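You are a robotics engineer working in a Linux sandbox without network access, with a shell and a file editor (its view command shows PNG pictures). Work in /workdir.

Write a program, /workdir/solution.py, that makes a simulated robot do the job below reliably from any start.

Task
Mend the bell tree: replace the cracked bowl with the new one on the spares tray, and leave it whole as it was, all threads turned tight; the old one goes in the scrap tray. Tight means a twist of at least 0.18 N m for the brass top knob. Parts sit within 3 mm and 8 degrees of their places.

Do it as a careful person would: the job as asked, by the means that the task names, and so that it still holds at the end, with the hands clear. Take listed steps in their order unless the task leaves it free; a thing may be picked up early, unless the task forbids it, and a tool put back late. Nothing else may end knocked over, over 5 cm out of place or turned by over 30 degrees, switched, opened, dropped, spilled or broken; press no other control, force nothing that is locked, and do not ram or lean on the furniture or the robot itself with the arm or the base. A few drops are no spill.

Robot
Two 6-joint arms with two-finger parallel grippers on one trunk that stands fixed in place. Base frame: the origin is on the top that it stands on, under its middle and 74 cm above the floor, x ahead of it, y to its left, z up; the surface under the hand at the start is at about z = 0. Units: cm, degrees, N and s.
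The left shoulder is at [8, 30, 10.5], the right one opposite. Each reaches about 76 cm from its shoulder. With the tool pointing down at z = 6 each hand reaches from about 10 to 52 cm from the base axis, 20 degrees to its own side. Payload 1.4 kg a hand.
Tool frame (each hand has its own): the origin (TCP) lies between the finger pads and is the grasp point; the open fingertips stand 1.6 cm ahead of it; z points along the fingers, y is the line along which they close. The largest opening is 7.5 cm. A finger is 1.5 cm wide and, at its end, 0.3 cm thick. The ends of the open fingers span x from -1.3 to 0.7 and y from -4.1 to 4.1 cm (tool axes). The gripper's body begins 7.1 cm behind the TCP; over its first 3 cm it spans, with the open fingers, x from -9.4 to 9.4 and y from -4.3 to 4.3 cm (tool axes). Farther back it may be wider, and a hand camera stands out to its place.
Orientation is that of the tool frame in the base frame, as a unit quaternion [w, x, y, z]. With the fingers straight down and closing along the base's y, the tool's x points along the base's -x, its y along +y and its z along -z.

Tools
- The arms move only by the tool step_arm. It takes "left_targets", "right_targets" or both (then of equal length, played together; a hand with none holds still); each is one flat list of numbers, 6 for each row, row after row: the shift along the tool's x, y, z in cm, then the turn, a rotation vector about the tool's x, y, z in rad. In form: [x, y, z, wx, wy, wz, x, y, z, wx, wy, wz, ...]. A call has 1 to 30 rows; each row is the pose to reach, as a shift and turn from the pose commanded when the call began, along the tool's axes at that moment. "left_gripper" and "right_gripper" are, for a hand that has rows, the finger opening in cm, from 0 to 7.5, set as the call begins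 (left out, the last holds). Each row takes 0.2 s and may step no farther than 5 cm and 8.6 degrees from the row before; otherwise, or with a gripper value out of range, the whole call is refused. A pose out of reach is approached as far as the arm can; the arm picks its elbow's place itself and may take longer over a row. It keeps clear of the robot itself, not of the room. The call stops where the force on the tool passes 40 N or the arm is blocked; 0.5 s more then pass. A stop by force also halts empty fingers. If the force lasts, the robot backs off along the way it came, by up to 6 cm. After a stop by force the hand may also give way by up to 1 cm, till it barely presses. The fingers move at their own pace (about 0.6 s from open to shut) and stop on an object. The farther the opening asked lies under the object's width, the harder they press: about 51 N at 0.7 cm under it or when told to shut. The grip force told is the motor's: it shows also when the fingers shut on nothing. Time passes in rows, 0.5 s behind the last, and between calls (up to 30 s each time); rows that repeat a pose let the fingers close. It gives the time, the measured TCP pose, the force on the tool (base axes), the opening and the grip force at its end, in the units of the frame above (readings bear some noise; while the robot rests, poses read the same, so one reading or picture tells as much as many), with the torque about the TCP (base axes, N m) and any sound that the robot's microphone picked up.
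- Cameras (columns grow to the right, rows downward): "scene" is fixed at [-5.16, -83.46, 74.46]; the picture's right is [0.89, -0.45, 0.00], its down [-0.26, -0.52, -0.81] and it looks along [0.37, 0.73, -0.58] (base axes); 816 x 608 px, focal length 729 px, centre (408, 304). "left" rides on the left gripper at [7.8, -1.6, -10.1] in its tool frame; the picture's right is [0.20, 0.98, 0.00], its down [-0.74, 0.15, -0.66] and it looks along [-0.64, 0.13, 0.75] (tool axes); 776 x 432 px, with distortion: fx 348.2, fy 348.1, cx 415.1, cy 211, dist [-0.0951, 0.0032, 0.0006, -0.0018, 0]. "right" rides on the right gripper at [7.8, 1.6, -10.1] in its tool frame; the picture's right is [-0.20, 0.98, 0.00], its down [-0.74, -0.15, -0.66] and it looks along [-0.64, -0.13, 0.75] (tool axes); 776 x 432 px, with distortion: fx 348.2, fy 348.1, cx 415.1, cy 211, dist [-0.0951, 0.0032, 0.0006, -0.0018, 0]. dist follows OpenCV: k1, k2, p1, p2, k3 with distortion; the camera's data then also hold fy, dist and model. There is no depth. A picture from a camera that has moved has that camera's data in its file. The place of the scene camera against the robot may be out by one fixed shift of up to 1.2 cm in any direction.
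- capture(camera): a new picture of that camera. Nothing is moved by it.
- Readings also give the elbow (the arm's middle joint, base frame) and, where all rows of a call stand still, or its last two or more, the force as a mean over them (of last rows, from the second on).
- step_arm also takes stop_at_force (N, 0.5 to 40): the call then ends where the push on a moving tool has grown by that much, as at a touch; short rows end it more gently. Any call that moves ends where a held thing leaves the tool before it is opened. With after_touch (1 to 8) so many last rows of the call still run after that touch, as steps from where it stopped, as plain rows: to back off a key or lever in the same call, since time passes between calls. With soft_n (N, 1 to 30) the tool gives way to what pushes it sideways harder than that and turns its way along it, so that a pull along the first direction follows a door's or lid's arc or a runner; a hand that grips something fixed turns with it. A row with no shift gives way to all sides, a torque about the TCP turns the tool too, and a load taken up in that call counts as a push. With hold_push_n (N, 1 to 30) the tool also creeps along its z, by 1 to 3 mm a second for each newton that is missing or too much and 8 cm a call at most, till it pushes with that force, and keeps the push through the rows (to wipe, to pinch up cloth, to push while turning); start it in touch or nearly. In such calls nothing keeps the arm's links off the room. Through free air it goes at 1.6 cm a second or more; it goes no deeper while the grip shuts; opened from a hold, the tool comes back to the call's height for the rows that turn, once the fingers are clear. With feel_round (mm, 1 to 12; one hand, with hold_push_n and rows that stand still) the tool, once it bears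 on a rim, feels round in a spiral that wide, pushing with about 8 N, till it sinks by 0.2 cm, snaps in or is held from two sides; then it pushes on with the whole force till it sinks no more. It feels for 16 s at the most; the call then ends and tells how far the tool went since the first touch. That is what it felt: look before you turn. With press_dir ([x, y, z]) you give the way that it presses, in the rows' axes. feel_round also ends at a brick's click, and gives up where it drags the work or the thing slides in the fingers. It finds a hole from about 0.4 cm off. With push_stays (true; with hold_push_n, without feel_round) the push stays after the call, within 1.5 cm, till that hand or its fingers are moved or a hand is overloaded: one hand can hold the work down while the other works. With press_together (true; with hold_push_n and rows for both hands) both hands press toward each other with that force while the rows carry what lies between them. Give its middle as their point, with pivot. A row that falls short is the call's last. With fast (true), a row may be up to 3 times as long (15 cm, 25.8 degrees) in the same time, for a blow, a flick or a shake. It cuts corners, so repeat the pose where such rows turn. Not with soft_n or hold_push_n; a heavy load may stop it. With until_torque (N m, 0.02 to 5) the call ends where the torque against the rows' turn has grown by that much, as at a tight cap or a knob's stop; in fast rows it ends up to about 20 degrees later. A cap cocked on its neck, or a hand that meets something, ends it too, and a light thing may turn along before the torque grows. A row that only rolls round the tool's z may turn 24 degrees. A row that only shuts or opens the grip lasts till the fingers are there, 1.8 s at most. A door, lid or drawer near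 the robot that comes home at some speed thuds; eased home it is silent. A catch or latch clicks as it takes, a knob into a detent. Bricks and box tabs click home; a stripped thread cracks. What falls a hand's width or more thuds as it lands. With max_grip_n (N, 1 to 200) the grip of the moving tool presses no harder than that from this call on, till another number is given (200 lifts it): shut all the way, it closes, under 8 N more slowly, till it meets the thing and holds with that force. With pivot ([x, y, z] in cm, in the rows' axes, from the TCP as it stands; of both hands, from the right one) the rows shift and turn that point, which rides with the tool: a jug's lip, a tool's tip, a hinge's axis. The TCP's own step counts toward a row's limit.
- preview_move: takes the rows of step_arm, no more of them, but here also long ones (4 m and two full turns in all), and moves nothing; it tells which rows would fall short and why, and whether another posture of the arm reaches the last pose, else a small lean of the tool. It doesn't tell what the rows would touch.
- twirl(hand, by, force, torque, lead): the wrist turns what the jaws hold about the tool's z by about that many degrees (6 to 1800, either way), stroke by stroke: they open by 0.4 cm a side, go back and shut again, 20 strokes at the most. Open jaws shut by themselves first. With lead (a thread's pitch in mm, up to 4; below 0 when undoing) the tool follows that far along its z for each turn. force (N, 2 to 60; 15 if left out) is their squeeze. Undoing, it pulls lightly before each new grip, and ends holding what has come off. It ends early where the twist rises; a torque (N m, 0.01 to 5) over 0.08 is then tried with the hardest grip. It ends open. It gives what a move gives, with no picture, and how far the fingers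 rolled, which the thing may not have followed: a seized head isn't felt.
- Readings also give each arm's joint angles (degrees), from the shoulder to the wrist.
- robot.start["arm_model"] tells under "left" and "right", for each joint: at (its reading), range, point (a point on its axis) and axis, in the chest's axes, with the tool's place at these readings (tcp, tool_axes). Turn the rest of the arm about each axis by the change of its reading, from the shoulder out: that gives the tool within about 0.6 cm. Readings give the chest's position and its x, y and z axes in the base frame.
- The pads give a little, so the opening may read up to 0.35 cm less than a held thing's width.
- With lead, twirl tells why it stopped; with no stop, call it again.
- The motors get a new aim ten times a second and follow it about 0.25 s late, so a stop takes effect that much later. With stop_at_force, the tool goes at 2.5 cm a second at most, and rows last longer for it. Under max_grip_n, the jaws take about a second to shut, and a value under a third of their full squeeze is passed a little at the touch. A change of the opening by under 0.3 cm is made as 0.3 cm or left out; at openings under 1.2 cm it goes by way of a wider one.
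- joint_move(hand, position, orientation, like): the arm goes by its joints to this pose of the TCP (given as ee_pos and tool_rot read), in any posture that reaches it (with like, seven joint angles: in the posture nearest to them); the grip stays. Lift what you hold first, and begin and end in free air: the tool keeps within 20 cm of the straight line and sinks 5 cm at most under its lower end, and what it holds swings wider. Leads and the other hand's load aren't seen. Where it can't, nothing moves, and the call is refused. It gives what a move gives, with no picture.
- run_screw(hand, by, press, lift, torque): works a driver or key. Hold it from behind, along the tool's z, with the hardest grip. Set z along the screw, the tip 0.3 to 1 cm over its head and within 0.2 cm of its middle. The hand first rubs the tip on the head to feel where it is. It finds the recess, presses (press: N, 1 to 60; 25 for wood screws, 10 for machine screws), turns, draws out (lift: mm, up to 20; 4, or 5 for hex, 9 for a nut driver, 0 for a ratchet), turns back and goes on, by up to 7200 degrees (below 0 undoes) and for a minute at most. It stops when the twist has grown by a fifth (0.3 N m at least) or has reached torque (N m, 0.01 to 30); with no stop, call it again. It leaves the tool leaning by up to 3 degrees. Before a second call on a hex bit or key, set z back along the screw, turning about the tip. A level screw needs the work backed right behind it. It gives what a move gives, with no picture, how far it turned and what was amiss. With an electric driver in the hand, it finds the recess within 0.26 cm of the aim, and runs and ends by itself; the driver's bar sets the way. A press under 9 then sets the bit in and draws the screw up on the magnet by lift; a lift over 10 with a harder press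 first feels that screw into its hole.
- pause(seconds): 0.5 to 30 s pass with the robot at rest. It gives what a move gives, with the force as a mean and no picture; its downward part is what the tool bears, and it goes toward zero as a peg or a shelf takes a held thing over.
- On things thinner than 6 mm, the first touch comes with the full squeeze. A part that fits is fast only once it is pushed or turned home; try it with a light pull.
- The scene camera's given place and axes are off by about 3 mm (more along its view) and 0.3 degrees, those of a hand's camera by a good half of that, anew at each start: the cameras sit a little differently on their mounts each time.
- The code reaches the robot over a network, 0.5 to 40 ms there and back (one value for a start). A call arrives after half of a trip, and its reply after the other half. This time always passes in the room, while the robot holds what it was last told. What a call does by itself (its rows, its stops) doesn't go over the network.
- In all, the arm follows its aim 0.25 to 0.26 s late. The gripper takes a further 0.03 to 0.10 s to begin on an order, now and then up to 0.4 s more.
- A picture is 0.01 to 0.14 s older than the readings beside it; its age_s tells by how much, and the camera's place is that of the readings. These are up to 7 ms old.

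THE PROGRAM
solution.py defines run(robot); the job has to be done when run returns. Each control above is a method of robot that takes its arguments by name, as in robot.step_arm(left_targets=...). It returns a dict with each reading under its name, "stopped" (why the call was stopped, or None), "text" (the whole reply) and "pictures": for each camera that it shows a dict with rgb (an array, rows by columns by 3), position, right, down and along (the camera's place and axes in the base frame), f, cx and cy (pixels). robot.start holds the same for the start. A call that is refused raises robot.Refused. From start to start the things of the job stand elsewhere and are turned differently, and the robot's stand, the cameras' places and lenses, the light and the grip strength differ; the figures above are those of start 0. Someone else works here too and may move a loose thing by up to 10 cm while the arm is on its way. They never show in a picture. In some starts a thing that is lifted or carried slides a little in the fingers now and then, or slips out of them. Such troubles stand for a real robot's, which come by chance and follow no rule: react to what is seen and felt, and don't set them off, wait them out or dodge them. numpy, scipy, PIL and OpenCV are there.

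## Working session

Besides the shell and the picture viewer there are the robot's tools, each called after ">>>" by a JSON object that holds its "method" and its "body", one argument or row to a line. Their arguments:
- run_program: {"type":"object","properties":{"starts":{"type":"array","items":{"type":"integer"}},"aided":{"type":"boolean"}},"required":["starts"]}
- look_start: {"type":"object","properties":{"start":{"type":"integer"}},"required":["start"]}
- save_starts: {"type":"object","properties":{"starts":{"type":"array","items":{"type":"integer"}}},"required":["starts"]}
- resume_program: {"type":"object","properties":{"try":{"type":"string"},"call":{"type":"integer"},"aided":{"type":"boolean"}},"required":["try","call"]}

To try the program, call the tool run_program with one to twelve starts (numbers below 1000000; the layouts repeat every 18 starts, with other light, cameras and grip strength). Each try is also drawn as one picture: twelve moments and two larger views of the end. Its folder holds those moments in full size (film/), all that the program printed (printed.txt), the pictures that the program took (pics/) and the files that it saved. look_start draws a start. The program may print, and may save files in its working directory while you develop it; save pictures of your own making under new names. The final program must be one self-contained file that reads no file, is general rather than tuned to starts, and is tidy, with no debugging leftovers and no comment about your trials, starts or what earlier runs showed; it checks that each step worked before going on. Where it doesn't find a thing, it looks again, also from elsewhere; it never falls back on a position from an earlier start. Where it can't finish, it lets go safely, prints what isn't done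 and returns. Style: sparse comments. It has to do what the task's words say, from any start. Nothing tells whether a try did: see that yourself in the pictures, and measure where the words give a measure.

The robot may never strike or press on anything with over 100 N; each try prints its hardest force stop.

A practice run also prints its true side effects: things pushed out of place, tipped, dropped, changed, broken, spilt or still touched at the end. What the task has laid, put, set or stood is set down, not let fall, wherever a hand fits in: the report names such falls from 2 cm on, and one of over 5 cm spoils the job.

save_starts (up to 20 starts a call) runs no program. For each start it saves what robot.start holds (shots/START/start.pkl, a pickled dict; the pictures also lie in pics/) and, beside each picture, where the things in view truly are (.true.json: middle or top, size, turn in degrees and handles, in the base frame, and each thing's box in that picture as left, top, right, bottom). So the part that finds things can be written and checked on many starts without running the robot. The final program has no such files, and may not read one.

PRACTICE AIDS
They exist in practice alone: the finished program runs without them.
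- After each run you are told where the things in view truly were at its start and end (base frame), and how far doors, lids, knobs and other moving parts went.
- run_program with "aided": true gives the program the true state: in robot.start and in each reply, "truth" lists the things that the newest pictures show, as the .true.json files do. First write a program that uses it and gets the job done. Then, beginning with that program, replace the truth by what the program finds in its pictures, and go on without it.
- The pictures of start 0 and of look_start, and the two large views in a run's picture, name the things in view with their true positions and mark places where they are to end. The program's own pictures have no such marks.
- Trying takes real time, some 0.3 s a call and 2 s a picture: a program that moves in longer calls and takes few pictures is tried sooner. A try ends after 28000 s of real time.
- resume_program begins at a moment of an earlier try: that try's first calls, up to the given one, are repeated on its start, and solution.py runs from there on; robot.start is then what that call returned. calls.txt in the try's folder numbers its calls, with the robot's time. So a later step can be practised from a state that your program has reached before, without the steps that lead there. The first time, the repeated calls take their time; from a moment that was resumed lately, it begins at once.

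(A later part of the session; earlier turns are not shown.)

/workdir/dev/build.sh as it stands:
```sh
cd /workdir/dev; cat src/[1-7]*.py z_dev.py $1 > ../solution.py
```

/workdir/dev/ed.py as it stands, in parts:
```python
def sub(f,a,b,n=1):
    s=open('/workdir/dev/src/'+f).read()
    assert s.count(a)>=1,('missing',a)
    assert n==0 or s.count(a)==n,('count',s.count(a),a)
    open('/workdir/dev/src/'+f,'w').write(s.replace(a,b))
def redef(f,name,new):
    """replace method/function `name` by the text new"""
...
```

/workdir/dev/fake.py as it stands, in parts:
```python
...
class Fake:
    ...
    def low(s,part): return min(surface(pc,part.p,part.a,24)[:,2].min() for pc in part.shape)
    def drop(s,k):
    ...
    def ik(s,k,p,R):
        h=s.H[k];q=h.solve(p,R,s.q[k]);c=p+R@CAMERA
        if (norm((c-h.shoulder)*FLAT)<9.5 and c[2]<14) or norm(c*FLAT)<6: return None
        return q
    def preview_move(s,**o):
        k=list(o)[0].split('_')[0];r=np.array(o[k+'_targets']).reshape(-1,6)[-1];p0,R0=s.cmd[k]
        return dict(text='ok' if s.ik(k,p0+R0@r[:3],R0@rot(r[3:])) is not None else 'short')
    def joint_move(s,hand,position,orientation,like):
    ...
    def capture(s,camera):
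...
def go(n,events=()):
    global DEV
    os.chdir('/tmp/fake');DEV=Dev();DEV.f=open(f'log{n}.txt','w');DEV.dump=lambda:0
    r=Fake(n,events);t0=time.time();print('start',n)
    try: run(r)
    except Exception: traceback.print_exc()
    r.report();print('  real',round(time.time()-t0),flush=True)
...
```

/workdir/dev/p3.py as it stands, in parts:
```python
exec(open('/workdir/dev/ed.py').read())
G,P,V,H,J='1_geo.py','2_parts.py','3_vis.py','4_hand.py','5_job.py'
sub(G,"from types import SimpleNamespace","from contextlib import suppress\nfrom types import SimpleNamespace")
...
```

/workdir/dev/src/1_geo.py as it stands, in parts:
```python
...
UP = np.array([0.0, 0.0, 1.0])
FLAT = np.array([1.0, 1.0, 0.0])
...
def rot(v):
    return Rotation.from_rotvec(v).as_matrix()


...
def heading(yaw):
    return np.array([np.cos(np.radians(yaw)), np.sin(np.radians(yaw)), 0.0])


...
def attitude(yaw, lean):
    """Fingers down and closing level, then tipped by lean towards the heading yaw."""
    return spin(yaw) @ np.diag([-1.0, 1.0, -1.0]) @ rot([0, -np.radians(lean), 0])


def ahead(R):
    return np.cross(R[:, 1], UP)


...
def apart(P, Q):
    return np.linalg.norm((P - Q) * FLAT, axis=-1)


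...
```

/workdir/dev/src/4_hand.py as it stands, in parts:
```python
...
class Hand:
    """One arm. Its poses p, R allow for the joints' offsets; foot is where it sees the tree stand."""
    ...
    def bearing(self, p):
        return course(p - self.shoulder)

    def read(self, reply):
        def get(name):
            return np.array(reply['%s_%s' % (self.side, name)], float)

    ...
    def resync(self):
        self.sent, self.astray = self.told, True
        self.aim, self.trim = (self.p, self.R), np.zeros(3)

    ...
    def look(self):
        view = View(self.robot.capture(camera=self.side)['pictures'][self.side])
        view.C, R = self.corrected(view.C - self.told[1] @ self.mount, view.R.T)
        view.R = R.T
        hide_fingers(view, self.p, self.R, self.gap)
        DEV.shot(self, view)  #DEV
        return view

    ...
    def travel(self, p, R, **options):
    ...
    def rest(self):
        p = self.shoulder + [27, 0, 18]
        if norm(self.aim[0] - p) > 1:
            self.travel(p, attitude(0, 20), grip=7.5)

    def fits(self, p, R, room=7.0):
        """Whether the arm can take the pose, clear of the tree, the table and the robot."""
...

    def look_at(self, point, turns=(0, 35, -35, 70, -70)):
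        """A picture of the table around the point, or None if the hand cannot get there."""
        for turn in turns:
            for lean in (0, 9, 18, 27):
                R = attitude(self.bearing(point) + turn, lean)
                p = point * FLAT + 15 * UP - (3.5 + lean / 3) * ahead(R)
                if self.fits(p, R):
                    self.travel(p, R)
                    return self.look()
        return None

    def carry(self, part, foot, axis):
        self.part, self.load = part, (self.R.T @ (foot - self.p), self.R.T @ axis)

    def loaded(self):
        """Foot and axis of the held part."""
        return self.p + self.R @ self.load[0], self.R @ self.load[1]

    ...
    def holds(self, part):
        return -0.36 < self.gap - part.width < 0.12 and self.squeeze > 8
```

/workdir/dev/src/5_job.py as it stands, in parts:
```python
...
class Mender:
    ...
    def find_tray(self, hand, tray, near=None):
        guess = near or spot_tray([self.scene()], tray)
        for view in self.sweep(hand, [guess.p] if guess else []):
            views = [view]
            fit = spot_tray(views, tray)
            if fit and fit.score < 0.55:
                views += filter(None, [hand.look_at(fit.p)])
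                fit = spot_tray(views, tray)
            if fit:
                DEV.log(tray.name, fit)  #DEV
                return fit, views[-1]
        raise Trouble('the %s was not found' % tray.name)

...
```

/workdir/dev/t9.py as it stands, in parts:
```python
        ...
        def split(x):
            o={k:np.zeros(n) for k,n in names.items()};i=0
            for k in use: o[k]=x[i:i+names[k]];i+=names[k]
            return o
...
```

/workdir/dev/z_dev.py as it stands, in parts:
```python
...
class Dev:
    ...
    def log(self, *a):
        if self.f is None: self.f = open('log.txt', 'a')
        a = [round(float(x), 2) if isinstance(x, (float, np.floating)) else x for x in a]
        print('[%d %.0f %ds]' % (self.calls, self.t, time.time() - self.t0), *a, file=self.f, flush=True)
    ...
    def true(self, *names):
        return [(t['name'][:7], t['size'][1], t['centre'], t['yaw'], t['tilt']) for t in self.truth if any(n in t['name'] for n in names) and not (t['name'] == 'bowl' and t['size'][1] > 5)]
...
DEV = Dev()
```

```bash
cd /workdir/dev; cat > p4.py <<'EOF'
exec(open('/workdir/dev/ed.py').read())
G,P,V,H,J='1_geo.py','2_parts.py','3_vis.py','4_hand.py','5_job.py'
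redef(H,'look_at','''
    def look_at(self, point, turns=(0, 35, -35, 70, -70)):
        """A picture of the table around the point, or None if the hand cannot get there."""
        yaw = self.bearing(point)
        for turn, beyond in [(turn, 0) for turn in turns] + [(70, 6), (-70, 6), (0, -6)]:
            for lean in (0, 9, 18, 27):
                R = attitude(yaw + turn, lean)
                p = point * FLAT + beyond * heading(yaw) + 15 * UP - (3.5 + lean / 3) * ahead(R)
                if self.fits(p, R):
                    self.travel(p, R)
                    return self.look()
        return None
''')
sub(J,"fit.score < 0.55:","fit.score < 0.68:")
EOF
python3 p4.py; cat > ev.py <<'EOF'
import sys;args=sys.argv[1:];sys.argv=sys.argv[:1]
exec(open('/workdir/dev/fake.py').read())
def slip(tag,cond,tip=None,by=(0,0,0)):
    def e(s,k):
        if s.held[k] and tag in DEV.tag and cond(s,s.held[k][0]):
            part=s.held[k][0];part.p=part.p+by
            if tip is not None: part.a=tip
            s.drop(k);s.gap[k]=0;print('   slip',part.name,part.p.round(1),part.a.round(1));return True
    e.stop='the held thing left the tool';return e
def move(tag,what,by,after=1):
    c=[0]
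    def e(s,k):
        if tag in DEV.tag:
            c[0]+=1
            if c[0]<after: return
            b=np.array(by,float)
            if what=='tree':
                for p in s.parts:
                    if apart(p.p,s.foot)<1: p.p=p.p+b
                s.foot=s.foot+b
            elif what in s.T:
                for p in s.parts:
                    if apart(p.p,s.T[what][0])<6 and p.p[2]<1: p.p=p.p+b
                s.T[what][0]=s.T[what][0]+b
            else:
                p=[p for p in s.parts if p.name==what][0];p.p=p.p+b;p.p[2]+=s.rest(p)-s.low(p)
            print('   moved',what);return True
    return e
away=lambda d:(lambda s,p:apart(p.p,s.foot)>d)
near=lambda d:(lambda s,p:apart(p.p,s.foot)<d)
C={
'a':(0,[slip('off the knob',away(12),heading(40))]),
'b':(1,[slip('off spacer 6',away(8),heading(100))]),
'c':(2,[slip('off bowl 6',away(10),-UP)]),
'd':(3,[slip('on the collar',near(12),heading(10))]),
'e':(4,[slip('scrapping',away(7))]),
'f':(5,[slip('off the knob',lambda s,p:p.p[2]>21,heading(200),(3,-12,0))]),
'g':(6,[slip('on the new',near(2),None,(3.5,2,0))]),
'h':(7,[move('on the new','spares tray',(3,-9,0),3)]),
'i':(8,[move('scrapping','scrap tray',(-3,-9,0),25)]),
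'j':(9,[move('off the knob','tree',(3,-8,0),2)]),
'k':(10,[move('on bowl 5','tree',(-3,-6,0),55)]),
'l':(11,[move('on the new','new',(-2,-9,0),3)]),
'm':(12,[move('on the knob','the knob',(7,-6,0),3)]),
'n':(13,[move('on spacer 5','spacer 5',(6,6,0),3),slip('on spacer 6',lambda s,p:p.p[2]>2,heading(-30))]),
'o':(14,[slip('off spacer 5',lambda s,p:p.p[2]>21,heading(60),(4,1,0))]),
'p':(16,[slip('off bowl 5',lambda s,p:p.p[2]>21,None,(-9,-6,0))]),
}
for a in args[0]:
    print('case',a);go(*C[a])
EOF
(python3 ev.py abcdefgh > /tmp/a.txt 2>&1 & sleep 1; python3 ev.py ijklmnop > /tmp/b.txt 2>&1; wait); cat /tmp/a.txt /tmp/b.txt | cut -c1-220 | uniq | head -150
```

```text
case a
start 0
   fall the knob 19.7
   slip the knob [32.6 18.6  1.3] [0.8 0.6 0. ]
   fall spacer 5 0.4
The bell tree is mended.
  t 569 calls 562 pics 123 turns 0.0 scrap [-0.1 -0.2  0.4] bad [('the knob', array([20.4, 10. , 18.8]))]
  real 31
case b
start 1
   fall spacer 6 21.3
   slip spacer 6 [25.2  6.9  0.8] [-0.2  1.   0. ]
   HIT right [26.62  6.37 14.65] taking off spacer 6
   HIT right [26.61  6.36 14.26] taking off spacer 6
   HIT right [26.61  6.35 13.88] taking off spacer 6
   HIT right [26.61  6.34 13.5 ] taking off spacer 6
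   HIT right [26.61  6.33 13.11] taking off spacer 6
   HIT right [26.61  6.33  9.62] taking off spacer 6
   HIT right [26.61  6.33  9.33] taking off spacer 6
   HIT right [26.61  6.34  9.03] taking off spacer 6
   HIT right [26.61  6.35  8.74] taking off spacer 6
   HIT right [26.61  6.36  8.44] taking off spacer 6
   HIT right [26.61  6.37  8.14] taking off spacer 6
   HIT right [26.62  6.38  7.84] taking off spacer 6
   HIT right [26.62  6.39  7.54] taking off spacer 6
   HIT right [26.62  6.4   7.25] taking off spacer 6
   HIT right [26.63  6.41  6.95] taking off spacer 6
   HIT right [26.63  6.42  6.65] taking off spacer 6
   HIT right [26.64  6.44  6.36] taking off spacer 6
   HIT right [26.63  6.43  6.65] taking off spacer 6
   HIT right [26.63  6.41  6.95] taking off spacer 6
   HIT right [26.62  6.4   7.25] taking off spacer 6
   HIT right [26.62  6.39  7.54] taking off spacer 6
   HIT right [26.62  6.38  7.84] taking off spacer 6
   HIT right [26.61  6.37  8.14] taking off spacer 6
   HIT right [26.61  6.36  8.44] taking off spacer 6
   HIT right [26.61  6.35  8.74] taking off spacer 6
   HIT right [26.61  6.34  9.03] taking off spacer 6
   HIT right [26.61  6.33  9.33] taking off spacer 6
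   HIT right [26.61  6.33  9.62] taking off spacer 6
   HIT right [26.61  6.33 13.11] taking off spacer 6
   HIT right [26.61  6.34 13.5 ] taking off spacer 6
   HIT right [26.61  6.35 13.88] taking off spacer 6
   HIT right [26.61  6.36 14.26] taking off spacer 6
   HIT right [26.62  6.37 14.65] taking off spacer 6
Not done: taking off spacer 6, and all that follows (spacer 6 was not found within reach).
  t 298 calls 240 pics 55 turns 5.6 scrap [-6.6 26.4 11.2] bad [('spacer 6', array([25.2,  6.9,  0.8])), ('bowl 6', array([26.2, 47.6, -0. ])), ('the collar', array([40.8, 33.1,  0. ])), ('the knob', array([19.8, 53. , -
  real 18
case c
start 2
   fall bowl 6 19.1
   slip bowl 6 [32.9  8.   1.8] [-0. -0. -1.]
   fall bowl 6 0.8
The bell tree is mended.
  t 571 calls 556 pics 126 turns 0.0 scrap [-0.1 -0.   0.4] bad [('the knob', array([22.3, -0.1, 18.8]))]
  real 28
case d
start 3
   fall spacer 5 0.4
   fall the collar 20.1
   slip the collar [23.2 14.2  1.1] [1.  0.2 0. ]
   fall the collar 1.9
The bell tree is mended.
  t 620 calls 584 pics 130 turns 0.0 scrap [-0.1 -0.2  0.4] bad [('the knob', array([18.1,  5.2, 18.8]))]
  real 31
case e
start 4
   fall bowl 4 22.7
   slip bowl 4 [26.8  1.5 -0. ] [0. 0. 1.]
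   fall spacer 5 0.4
The bell tree is mended.
  t 548 calls 528 pics 119 turns 0.0 scrap [-0.1 -0.   0.4] bad [('the knob', array([23.8,  9.2, 18.8]))]
  real 26
case f
start 5
   fall the knob 21.5
   slip the knob [19.7  1.   1.3] [-0.9 -0.3  0. ]
The bell tree is mended.
  t 610 calls 598 pics 124 turns 0.0 scrap [-0.1 -0.   0.4] bad [('the knob', array([16.6, 13.1, 18.8]))]
  real 31
case g
start 6
   fall new 18.8
   slip new [30.3 10.3  2.4] [0. 0. 1.]
   HIT left [34.43 12.93 13.62] putting on the new bowl
   HIT left [34.43 12.92 13.24] putting on the new bowl
   HIT left [34.42 12.91 12.85] putting on the new bowl
   HIT left [34.42 12.91 12.46] putting on the new bowl
   HIT left [34.42 12.91 12.17] putting on the new bowl
   HIT left [34.43 12.92 11.88] putting on the new bowl
   HIT left [34.43 12.93 11.58] putting on the new bowl
   HIT left [34.43 12.93 11.28] putting on the new bowl
   HIT left [34.44 12.93 10.98] putting on the new bowl
   HIT left [34.44 12.94 10.68] putting on the new bowl
   HIT left [34.44 12.94 10.37] putting on the new bowl
   HIT left [34.45 12.94 10.07] putting on the new bowl
   HIT left [34.45 12.95  9.76] putting on the new bowl
Not done: putting on the new bowl, and all that follows (the new bowl was not found within reach).
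  t 341 calls 318 pics 73 turns 5.6 scrap [-0.1 -0.2  0.4] bad [('spacer 5', array([32.5, 35.1,  0. ])), ('bowl 5', array([40.3, 23.9, -0. ])), ('spacer 6', array([29.6, 43. ,  0. ])), ('bowl 6', array([40.7, 33. , -0. ]
  real 16
case h
start 7
   moved spares tray
   fall spacer 5 0.4
The bell tree is mended.
  t 535 calls 513 pics 117 turns 0.0 scrap [-0.1 -0.1  0.4] bad [('the knob', array([22.8,  6.1, 18.8]))]
  real 25
case i
start 8
   moved scrap tray
   fall spacer 5 0.4
The bell tree is mended.
  t 553 calls 534 pics 116 turns 0.0 scrap [-0.4 -0.1  0.4] bad []
  real 26
case j
start 9
   moved tree
   fall spacer 5 0.4
The bell tree is mended.
  t 537 calls 515 pics 120 turns 0.0 scrap [-0.2 -0.1  0.4] bad [('the knob', array([26.7,  7.3, 18.8]))]
  real 27
case k
start 10
   fall spacer 5 0.4
   moved tree
   fall bowl 5 13.6
   HIT left [13.32 -2.85 15.08] putting on bowl 5
   HIT left [17.14 -5.61 15.97] putting on bowl 5
   HIT left [17.15 -5.62 12.47] putting on bowl 5
   HIT left [17.15 -5.63  8.97] putting on bowl 5
   HIT left [17.15 -5.64  5.47] putting on bowl 5
   HIT left [17.12 -5.59  5.49] putting on bowl 5
   HIT left [17.09 -5.54  5.5 ] putting on bowl 5
   HIT left [17.06 -5.49  5.51] putting on bowl 5
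   HIT left [17.06 -5.48  9.01] putting on bowl 5
   HIT left [17.06 -5.48 12.51] putting on bowl 5
   HIT left [17.05 -5.47 16.01] putting on bowl 5
Not done: putting on bowl 5, and all that follows (bowl 5 was not found within reach).
  t 392 calls 394 pics 96 turns 5.6 scrap [-0.2 -0.1  0.4] bad [('bowl 5', array([22.7,  8.7, -0. ])), ('spacer 6', array([40.8, 33. ,  0. ])), ('bowl 6', array([25.3, 48.6, -0. ])), ('the collar', array([38.8, 41.9,  0.
  real 23
case l
start 11
   moved new
   fall spacer 5 0.4
The bell tree is mended.
  t 549 calls 529 pics 117 turns 0.0 scrap [-0.1 -0.1  0.4] bad []
  real 26
case m
start 12
   fall spacer 5 0.4
```

```bash
cd /workdir/dev; sed -n '/case m/,$p' /tmp/b.txt | cut -c1-200 | awk '!/HIT/ || !s[$2]++'; grep -v "preview\|shot" /tmp/fake/log1.txt | sed -n '/NOTE lost/,$p' | cut -c1-130 | head -70
```

```text
case m
start 12
   fall spacer 5 0.4
   fall the collar 0.4
   moved the knob
The bell tree is mended.
  t 548 calls 529 pics 116 turns 0.0 scrap [-0.2 -0.1  0.4] bad [('the knob', array([20. ,  8.6, 18.8]))]
  real 26
case n
start 13
   moved spacer 5
Not done: putting on spacer 5, and all that follows (spacer 5 was not found within reach).
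  t 315 calls 318 pics 76 turns 5.6 scrap [-0.1 -0.1  0.4] bad [('spacer 5', array([38.9, 38.4,  0. ])), ('bowl 5', array([30.7, 40.5, -0. ])), ('spacer 6', array([41. , 29.4,  0. ])), ('bowl 6', arra
  real 15
case o
start 14
   fall spacer 5 18.2
   slip spacer 5 [27.6 14.6  3.1] [0.5 0.9 0. ]
   OUT OF REACH left [14.55 -6.08 21.84] taking off spacer 5
   OUT OF REACH left [14.55 -6.08 21.84] taking off spacer 5
   OUT OF REACH left [14.55 -6.08 21.84] taking off spacer 5
Not done: taking off spacer 5, and all that follows (the left hand is held up on its way).
  t 253 calls 214 pics 44 turns 5.6 scrap [ 1.3 21.9 11.2] bad [('spacer 5', array([27.6, 14.6,  3.1])), ('bowl 5', array([25.3, 48.6, -0. ])), ('spacer 6', array([39.9, 38.5,  0. ])), ('bowl 6', arra
  real 12
case p
start 16
   fall bowl 5 21.4
   slip bowl 5 [ 14.  -11.5  -0. ] [0. 0. 1.]
   OUT OF REACH left [ 8.51 -2.4  21.3 ] taking off bowl 5
   OUT OF REACH left [ 9.21 -1.96 21.4 ] taking off bowl 5
   OUT OF REACH left [ 9.21 -1.96 21.4 ] taking off bowl 5
Not done: taking off bowl 5, and all that follows (the left hand is held up on its way).
  t 229 calls 197 pics 41 turns 5.6 scrap [-1.6 16.8 11.2] bad [('bowl 5', array([ 14. , -11.5,  -0. ])), ('spacer 6', array([31.3, 39.3,  0. ])), ('bowl 6', array([40.7, 33.1, -0. ])), ('the collar',
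  real 10
[165 202 9s] NOTE lost ['  File "/workdir/solution.py", line 685, in travel']
[166 203 9s]     mv l [24.69  7.33 24.5 ] err [-0. -0. -0.] [-0. -0. -0.] F [0 0 0] Tz 0.0 gap 3.3 0.0 
[166 203 9s] NOTE fell spacer 6
[167 206 9s]     mv r [ 33.   -30.01  18.  ] err [-0.  0. -0.] [ 0. -0.  0.] F [0 0 0] Tz 0.0 gap 7.5 0.0 
[169 208 9s]     mv l [23.71 19.79 15.  ] err [-0.  0. -0.] [-0. -0.  0.] F [0 0 0] Tz 0.0 gap 3.3 0.0 
[170 208 9s] NOTE lead left [24.58  8.71  0.  ]
[172 210 9s]     mv l [26.86 17.93 15.  ] err [-0.  0. -0.] [-0. -0. -0.] F [0 0 0] Tz 0.0 gap 3.3 0.0 
[176 214 10s]     mv l [26.03  9.98  5.96] err [-0.  0. -0.] [-0. -0.  0.] F [0 0 0] Tz 0.0 gap 7.5 0.0 
[177 214 11s] NOTE lies [-0.06  1.    0.07] []
[178 219 11s]     mv l [33.   29.99 18.  ] err [-0. -0. -0.] [ 0. -0.  0.] F [0 0 0] Tz 0.0 gap 7.5 0.0 
[179 220 11s] anchor [0. 0. 0.]
[181 224 11s]     mv r [26.52 -5.03 15.  ] err [-0. -0. -0.] [ 0. -0. -0.] F [0 0 0] Tz 0.0 gap 7.5 0.0 
[182 224 11s] NOTE lead right [24.84  7.31  0.  ]
[184 226 11s]     mv r [30.75 -3.7  15.  ] err [-0. -0. -0.] [ 0. -0. -0.] F [0 0 0] Tz 0.0 gap 7.5 0.0 
[189 233 12s]     mv r [26.56  6.44  5.96] err [-0.   -0.    1.75] [  0.5   0.2 -46.3] F [0 0 0] Tz 0.0 gap 7.5 0.0 
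[190 234 12s]     mv r [26.56  6.44  5.96] err [ 0. -0.  0.] [ 0. -0. -0.] F [0 0 0] Tz 0.0 gap 7.5 0.0 
[191 234 13s] NOTE lies [ 0.06 -1.   -0.05] []
[192 241 13s]     mv r [ 33.   -30.01  18.  ] err [-1.94 30.37  4.25] [ 17.  -13.3  97.7] F [0 0 0] Tz 0.0 gap 7.5 0.0 
[193 245 13s]     mv r [ 33.   -30.01  18.  ] err [-0.  0. -0.] [-0. -0. -0.] F [0 0 0] Tz 0.0 gap 7.5 0.0 
[195 248 13s]     mv l [30.53 11.28 15.  ] err [-0.  0. -0.] [-0. -0.  0.] F [0 0 0] Tz 0.0 gap 7.5 0.0 
[198 250 13s]     mv l [27.12 18.53 15.  ] err [-0.  0. -0.] [-0. -0.  0.] F [0 0 0] Tz 0.0 gap 7.5 0.0 
[199 250 13s] NOTE lead left [24.58  8.36  0.  ]
[201 253 13s]     mv l [26.93 17.57 15.  ] err [-0.  0. -0.] [-0. -0. -0.] F [0 0 0] Tz 0.0 gap 7.5 0.0 
[205 257 13s]     mv l [25.71 10.02  5.96] err [-0.  0. -0.] [-0. -0.  0.] F [0 0 0] Tz 0.0 gap 7.5 0.0 
[206 257 14s] NOTE lies [ 0.09 -0.99 -0.05] []
[208 261 15s]     mv l [21.93 22.76 15.  ] err [0. 0. 0.] [-0.  0. -0.] F [0 0 0] Tz 0.0 gap 7.5 0.0 
[211 264 15s]     mv l [ 6.03 12.95 15.  ] err [ 0. -0. -0.] [-0. -0.  0.] F [0 0 0] Tz 0.0 gap 7.5 0.0 
[214 268 15s]     mv l [29.77 10.3  15.  ] err [-0.  0. -0.] [-0. -0.  0.] F [0 0 0] Tz 0.0 gap 7.5 0.0 
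[216 271 15s]     mv l [33.   29.99 18.  ] err [-0. -0. -0.] [ 0. -0.  0.] F [0 0 0] Tz 0.0 gap 7.5 0.0 
[218 274 15s]     mv r [29.78 -0.1  15.  ] err [-0. -0. -0.] [ 0. -0.  0.] F [0 0 0] Tz 0.0 gap 7.5 0.0 
[219 274 15s] NOTE lead right [24.72  7.58  0.  ]
[221 278 15s]     mv r [30.69 -3.4  15.  ] err [-0. -0. -0.] [ 0. -0. -0.] F [0 0 0] Tz 0.0 gap 7.5 0.0 
[226 282 16s]     mv r [26.22  6.25  5.96] err [-0. -0. -0.] [ 0. -0. -0.] F [0 0 0] Tz 0.0 gap 7.5 0.0 
[227 282 17s] NOTE lies [ 0.24 -0.97  0.05] []
[229 286 17s]     mv r [31.47  7.44 15.  ] err [-0. -0. -0.] [ 0. -0. -0.] F [0 0 0] Tz 0.0 gap 7.5 0.0 
[232 290 18s]     mv r [11.17 -4.91 15.  ] err [ 0.  0. -0.] [ 0. -0.  0.] F [0 0 0] Tz 0.0 gap 7.5 0.0 
[235 292 18s]     mv r [ 20.78 -11.56  15.  ] err [-0. -0. -0.] [ 0. -0. -0.] F [0 0 0] Tz 0.0 gap 7.5 0.0 
[238 295 18s]     mv r [25.93 -7.1  15.  ] err [-0. -0. -0.] [ 0. -0.  0.] F [0 0 0] Tz 0.0 gap 7.5 0.0 
[239 295 18s] Traceback (most recent call last):
  File "/workdir/solution.py", line 1480, in run
    step(*args)
    ~~~~^^^^^^^
  File "/workdir/solution.py", line 1440, in transfer
    self.pick_up(hand, part)
    ~~~~~~~~~~~~^^^^^^^^^^^^
  File "/workdir/solution.py", line 1004, in pick_up
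    seeker, axis = self.find(hand, part)
                   ~~~~~~~~~^^^^^^^^^^^^
  File "/workdir/solution.py", line 978, in find
    raise Trouble('%s was not found within reach' % part.name)
Trouble: spacer 6 was not found within reach

[239 295 18s] == end []
[240 298 18s]     mv r [ 33.   -30.01  18.  ] err [-0. -0. -0.] [-0. -0. -0.] F [0 0 0] Tz 0.0 gap 7.5 0.0 
```

```bash
cd /workdir/runs; for f in $(grep -l "left the tool" */log.txt); do echo $f; awk '/\] == /{s=$0} /left the tool/{print substr(s,1,60); print substr($0,1,110)}' $f; done; grep -h -o "slid[^;]*\|slip[^;]*" */log.txt | sort | uniq -c | head
```

```text
006_start16/log.txt

[27 69s]     mv l [22.21 -5.39 20.82] err [ 2.   -0.65 -2.19] [ 0.9  8.1 -2.7] F [ 0.7 -0.4 -0.3] T [-0.07 -0.

[48 356s]     mv l [22.7  -5.16 20.82] err [-0.4  -1.59  0.7 ] [-4.4  0.5 -1.1] F [ 5.4 -7.8  6.1] T [0.04 0.0

[52 425s]     mv l [22.7  -5.16 20.82] err [-0.75 -1.56  0.94] [-4.5  0.9 -1.7] F [-0.3  0.6 -1.1] T [-0.05  0
010_start14/log.txt
[148 252 605s] == taking off bowl 5 [('bell tr', 12.4, [23.6
[156 265 624s]     mv l [22.92 13.85 23.11] err [-0.05  0.01 -3.38] [-0.1  0.   0. ] F [ 0.8  1.5 -1.1] Tz -0.
012_start31/log.txt
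[446 509 1035s] == putting on the knob [('bell tr', 12.4, [1
[516 661 1781s]     mv l [19.8   0.03 20.99] err [ 0.69 -0.59  0.86] [ -3.2   0.5 105.6] F [ 0.8 -1.1  1. ] Tz
013_start21/log.txt
[290 384 767s] == putting on bowl 5 [('bell tr', 12.4, [18.4
[301 397 779s]     mv l [40.01 25.72  5.16] err [-0.1   0.05 -0.45] [ 0.   0.3 -0. ] F [-0.3  0.7  1.1] Tz 0.0
013_start34/log.txt
[213 306 666s] == scrapping the cracked bowl [('bell tr', 12
[222 315 680s]     mv r [23.28 -5.56 14.71] err [-0.06  0.05 -0.11] [-0.1  0.1  0. ] F [-0.1 -0.8 -0.6] Tz 0.0
014_start41/log.txt
[214 280 781s] == scrapping the cracked bowl [('bell tr', 12
[226 292 808s]     mv r [16.98 13.28 23.11] err [ 0.01 -0.11 -5.09] [0.1 0.2 0.2] F [-1.1  3.2  0.1] Tz -0.07 
```

```bash
cd /workdir/dev; sed -n '/case n/,/case o/p' /tmp/b.txt;  grep -v "preview\|shot\|mv " /tmp/fake/log13.txt | sed -n '/on spacer 5/,$p' | cut -c1-130 | head -30; echo; grep -v "preview\|shot" /tmp/fake/log6.txt | sed -n '/NOTE lost/,$p' | cut -c1-110 | head -50
```

```text
case n
start 13
   moved spacer 5
Not done: putting on spacer 5, and all that follows (spacer 5 was not found within reach).
  t 315 calls 318 pics 76 turns 5.6 scrap [-0.1 -0.1  0.4] bad [('spacer 5', array([38.9, 38.4,  0. ])), ('bowl 5', array([30.7, 40.5, -0. ])), ('spacer 6', array([41. , 29.4,  0. ])), ('bowl 6', array([26.3, 47.6, -0. ])), ('the collar', array([39.9, 38.5,  0. ])), ('the knob', array([48.2, 22.6, -0.1]))]
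  real 15
case o
[270 285 13s] == putting on spacer 5 []
[274 288 13s]   fit spacer 5 [32.6  35.44  2.37] [ 0.3 -0. ] score 0.37 hue 0.25 sup 4.16
[317 314 15s] Traceback (most recent call last):
  File "/workdir/solution.py", line 1480, in run
    step(*args)
    ~~~~^^^^^^^
  File "/workdir/solution.py", line 1440, in transfer
    self.pick_up(hand, part)
    ~~~~~~~~~~~~^^^^^^^^^^^^
  File "/workdir/solution.py", line 1004, in pick_up
    seeker, axis = self.find(hand, part)
                   ~~~~~~~~~^^^^^^^^^^^^
  File "/workdir/solution.py", line 980, in find
    return self.find(hand, part)
           ~~~~~~~~~^^^^^^^^^^^^
  File "/workdir/solution.py", line 978, in find
    raise Trouble('%s was not found within reach' % part.name)
Trouble: spacer 5 was not found within reach

[317 314 15s] == end []

[253 265 12s] NOTE lost ['  File "/workdir/solution.py", line 1017, in fit_held']
[254 266 12s]     mv l [26.38  8.81 23.01] err [-0.  0. -0.] [-0. -0.  0.] F [0 0 0] Tz 0.0 gap 6.6 0.0 
[255 267 12s]     mv l [26.38  8.81 24.  ] err [-0.  0. -0.] [-0. -0.  0.] F [0 0 0] Tz 0.0 gap 6.6 0.0 
[256 267 12s]   fit tree [26.86  7.74 11.25] [0.1 0. ] score 0.72 hue 0.54 sup 138.37
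[256 267 12s]   fit seated [25.47  8.59 11.21] [17.2 -5.2] score 0.34 hue 0.04 sup 2.31
[256 267 12s] seat off the new bowl -0.05 0.34 0.04
[256 267 12s] NOTE fell the new bowl
[257 269 12s]     mv r [ 33.   -30.02  18.  ] err [-0.  0. -0.] [ 0. -0.  0.] F [0 0 0] Tz 0.0 gap 7.5 0.0 
[259 272 12s]     mv l [14.11 11.22 15.  ] err [ 0. -0. -0.] [-0. -0. -0.] F [0 0 0] Tz 0.0 gap 6.6 0.0 
[261 275 12s]     mv l [33.   29.98 18.  ] err [-0. -0. -0.] [-0. -0. -0.] F [0 0 0] Tz 0.0 gap 7.5 0.0 
[262 276 12s] anchor [0. 0. 0.]
[264 279 12s]     mv r [20.57 -2.26 15.  ] err [-0. -0. -0.] [ 0. -0.  0.] F [0 0 0] Tz 0.0 gap 7.5 0.0 
[266 282 12s]     mv r [ 33.   -30.02  18.  ] err [-0. -0. -0.] [-0. -0. -0.] F [0 0 0] Tz 0.0 gap 7.5 0.0 
[268 285 12s]     mv l [32.9  20.48 15.  ] err [-0. -0. -0.] [-0. -0.  0.] F [0 0 0] Tz 0.0 gap 7.5 0.0 
[269 285 13s] NOTE lead left [30.5   8.86  0.  ]
[271 290 13s]     mv l [18.38  5.78 15.  ] err [-0.  0. -0.] [-0. -0. -0.] F [0 0 0] Tz 0.0 gap 7.5 0.0 
[272 290 13s] NOTE lies [ 0.03 -0.01 -1.  ] []
[274 294 13s]     mv l [27.02 26.5  15.  ] err [-0. -0. -0.] [-0. -0.  0.] F [0 0 0] Tz 0.0 gap 7.5 0.0 
[277 296 13s]     mv l [11.39 18.84 15.  ] err [-0. -0.  0.] [ 0. -0.  0.] F [0 0 0] Tz 0.0 gap 7.5 0.0 
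[278 296 13s] NOTE lead left [33.23 11.4   0.  ]
[280 300 13s]     mv l [33.08 23.9  15.  ] err [-0. -0. -0.] [-0. -0.  0.] F [0 0 0] Tz 0.0 gap 7.5 0.0 
[284 307 14s]     mv l [34.32 13.    5.31] err [-0.    0.    7.78] [-0.9 -0.2 77.8] F [0 0 0] Tz 0.0 gap 7.5 0
[285 310 14s]     mv l [34.32 13.    5.31] err [-0.  0. -0.] [-0. -0.  0.] F [0 0 0] Tz 0.0 gap 7.5 0.0 
[286 310 14s] NOTE lies [ 0.08  0.12 -0.99] []
[289 311 14s]     mv l [33.89 13.28  5.31] err [0. 0. 0.] [-0.  0. -0.] F [0 0 0] Tz 0.0 gap 7.5 0.0 
[290 311 14s]   fit the new bowl [30.55 11.13  3.86] [4.5 8.2] score 0.54 hue 0.9 sup 24.0
[292 318 14s]     mv l [ 9.81 12.17 15.  ] err [ 4.99 -2.12  8.35] [-13.5  -3.1 -20.2] F [0 0 0] Tz 0.0 gap 7.
[293 319 14s]     mv l [ 9.81 12.17 15.  ] err [ 0.  0. -0.] [-0. -0.  0.] F [0 0 0] Tz 0.0 gap 7.5 0.0 
[296 321 14s]     mv l [ 9.96  5.37 15.  ] err [ 0.  0. -0.] [-0. -0. -0.] F [0 0 0] Tz 0.0 gap 7.5 0.0 
[298 324 14s]     mv l [33.   29.98 18.  ] err [-0. -0. -0.] [-0. -0. -0.] F [0 0 0] Tz 0.0 gap 7.5 0.0 
[300 328 14s]     mv r [36.52 -3.66 15.  ] err [-0. -0. -0.] [ 0. -0. -0.] F [0 0 0] Tz 0.0 gap 7.5 0.0 
[301 328 15s] NOTE lead right [30.65 12.82  0.  ]
[303 330 15s]     mv r [35.95  1.5  15.  ] err [-0. -0. -0.] [ 0. -0. -0.] F [0 0 0] Tz 0.0 gap 7.5 0.0 
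[304 330 15s] NOTE lies [ 0.01 -0.03  1.  ] []
[307 334 15s]     mv r [15.44  0.66 15.  ] err [-0. -0. -0.] [ 0. -0.  0.] F [0 0 0] Tz 0.0 gap 7.5 0.0 
[310 335 15s]     mv r [12.44 -3.34 15.  ] err [-0. -0. -0.] [ 0. -0.  0.] F [0 0 0] Tz 0.0 gap 7.5 0.0 
[313 337 15s]     mv r [17.94 -6.51 15.  ] err [-0. -0. -0.] [ 0. -0.  0.] F [0 0 0] Tz 0.0 gap 7.5 0.0 
[316 339 15s]     mv r [ 23.6  -10.08  15.  ] err [-0. -0. -0.] [ 0. -0.  0.] F [0 0 0] Tz 0.0 gap 7.5 0.0 
[317 339 15s] Traceback (most recent call last):
  File "/workdir/solution.py", line 1480, in run
    step(*args)
    ~~~~^^^^^^^
  File "/workdir/solution.py", line 1440, in transfer
    self.pick_up(hand, part)
    ~~~~~~~~~~~~^^^^^^^^^^^^
  File "/workdir/solution.py", line 1004, in pick_up
    seeker, axis = self.find(hand, part)
                   ~~~~~~~~~^^^^^^^^^^^^
  File "/workdir/solution.py", line 978, in find
    raise Trouble('%s was not found within reach' % part.name)
```

```bash
cd /workdir/dev; python3 - <<'EOF'
s=open('fake.py').read()
s=s.replace("""r=np.array(o[k+'_targets']).reshape(-1,6)[-1];p0,R0=s.cmd[k]
        return dict(text='ok' if s.ik(k,p0+R0@r[:3],R0@rot(r[3:])) is not None else 'short')""","""rs=np.array(o[k+'_targets']).reshape(-1,6);p0,R0=s.cmd[k]
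        return dict(text='ok' if all(s.ik(k,p0+R0@r[:3],R0@rot(r[3:])) is not None for r in rs) else 'short')""")
open('fake.py','w').write(s)
EOF
cat > x_inj.py <<'EOF'


_follow = Hand.follow
INJ = {}
def follow(self, stops, **o):
    part = self.part
    todo = INJ.get(DEV.tag)
    if part and todo and 'grip' not in o and self.holds(part):
        kind, h = todo[0]
        foot = self.loaded()[0]
        on_rod = apart(foot, self.foot) < 2
        up = stops[0][0][2] - self.aim[0][2]
        lifted = foot[2] - (part.level if on_rod else 0)
        go = None
        if kind == 'lift' and on_rod == ('on' not in DEV.tag.split()) and (lifted + up > h or len(stops) > 3 and apart(stops[-1][0], self.aim[0]) > 5):
            go = [(self.aim[0] + (h - lifted) * UP, self.aim[1])]
        if kind == 'carry' and len(stops) > 3 and apart(stops[-1][0], self.aim[0]) > 12:
            i = min(range(len(stops)), key=lambda i: abs(apart(stops[i][0], self.foot) - h))
            go = stops[:i + 1]
        if go:
            todo.pop(0)
            _follow(self, go, pace=1.5 if kind == 'lift' else 4)
            _follow(self, [self.aim], grip=part.width + 0.8, wait=3)
            _follow(self, [self.aim], wait=10)
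            self.robot.capture(camera='scene'); self.robot.capture(camera=self.side)
            DEV.shots += [dict(n=len(DEV.shots), side='scene'), dict(n=len(DEV.shots) + 1, side=self.side)]
            DEV.log('NOTE inject', kind, h, DEV.true(part.kind))
            self.part = part
            self.resync()
            return False
    return _follow(self, stops, **o)
Hand.follow = follow

def experiment(job):
    x, y = job.robot.start['left_ee_pos'][:2]
    rng = np.random.default_rng(int(abs(x * 1e4 + y * 1e2)))
    DEV.budget = 700
    INJ['taking off bowl 6'] = [('lift', rng.uniform(2.6, 3.4)), ('lift', rng.uniform(3.6, 4.4))]
    for n in ('spacer 5', 'the collar', 'the knob', 'the new bowl'):
        INJ['putting on ' + n] = [('lift', rng.uniform(2, 3.4))]
    k = rng.integers(4)
    if k < 3:
        INJ['taking off ' + ('the knob', 'the collar', 'spacer 6')[k]] = [('lift', rng.uniform(2.4, 3.3) + 2 * (k == 2))]
    if rng.random() < 0.5:
        INJ['scrapping the cracked bowl'] = [('carry', 9)]
    else:
        INJ['putting on bowl 6'] = [('carry', 14)]
    DEV.log('plan', INJ)
EOF
bash build.sh x_inj.py; sed -i 's#^os.system(.bash /workdir/dev/build.sh.)#os.system("bash /workdir/dev/build.sh "+os.environ.get("X",""))#' fake.py; X=x_inj.py python3 fake.py 3 | uniq | cut -c1-150; grep -h "inject\|plan" /tmp/fake/log3.txt | cut -c1-200
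```

```text
start 3
   fall bowl 6 2.7
   fall bowl 6 4.2
   fall bowl 4 22.7
   fall new 1.5
   fall spacer 5 2.7
   fall spacer 5 0.4
   fall the collar 2.7
   fall the knob 2.6
The bell tree is mended.
  t 678 calls 688 pics 162 turns 0.0 scrap [-0.1 -0.1  0.4] bad [('the knob', array([18.1,  5.2, 18.8]))]
  real 36
[0 0 0s] plan {'taking off bowl 6': [('lift', 2.6662418337465823), ('lift', 4.1243947546276685)], 'putting on spacer 5': [('lift', 2.6588719257195397)], 'putting on the collar': [('lift', 2.7161049499
[141 181 8s] NOTE inject lift 2.67 []
[159 194 9s] NOTE inject lift 4.12 []
[270 286 13s] NOTE inject carry 9 []
[320 326 16s] NOTE inject lift 2.08 []
[380 374 18s] NOTE inject lift 2.66 []
[523 488 27s] NOTE inject lift 2.72 []
[579 533 30s] NOTE inject lift 2.51 []
```

```bash
cd /workdir/dev; bash build.sh x_inj.py; cp -r src src_bak_015
```

```text
(no output)
```

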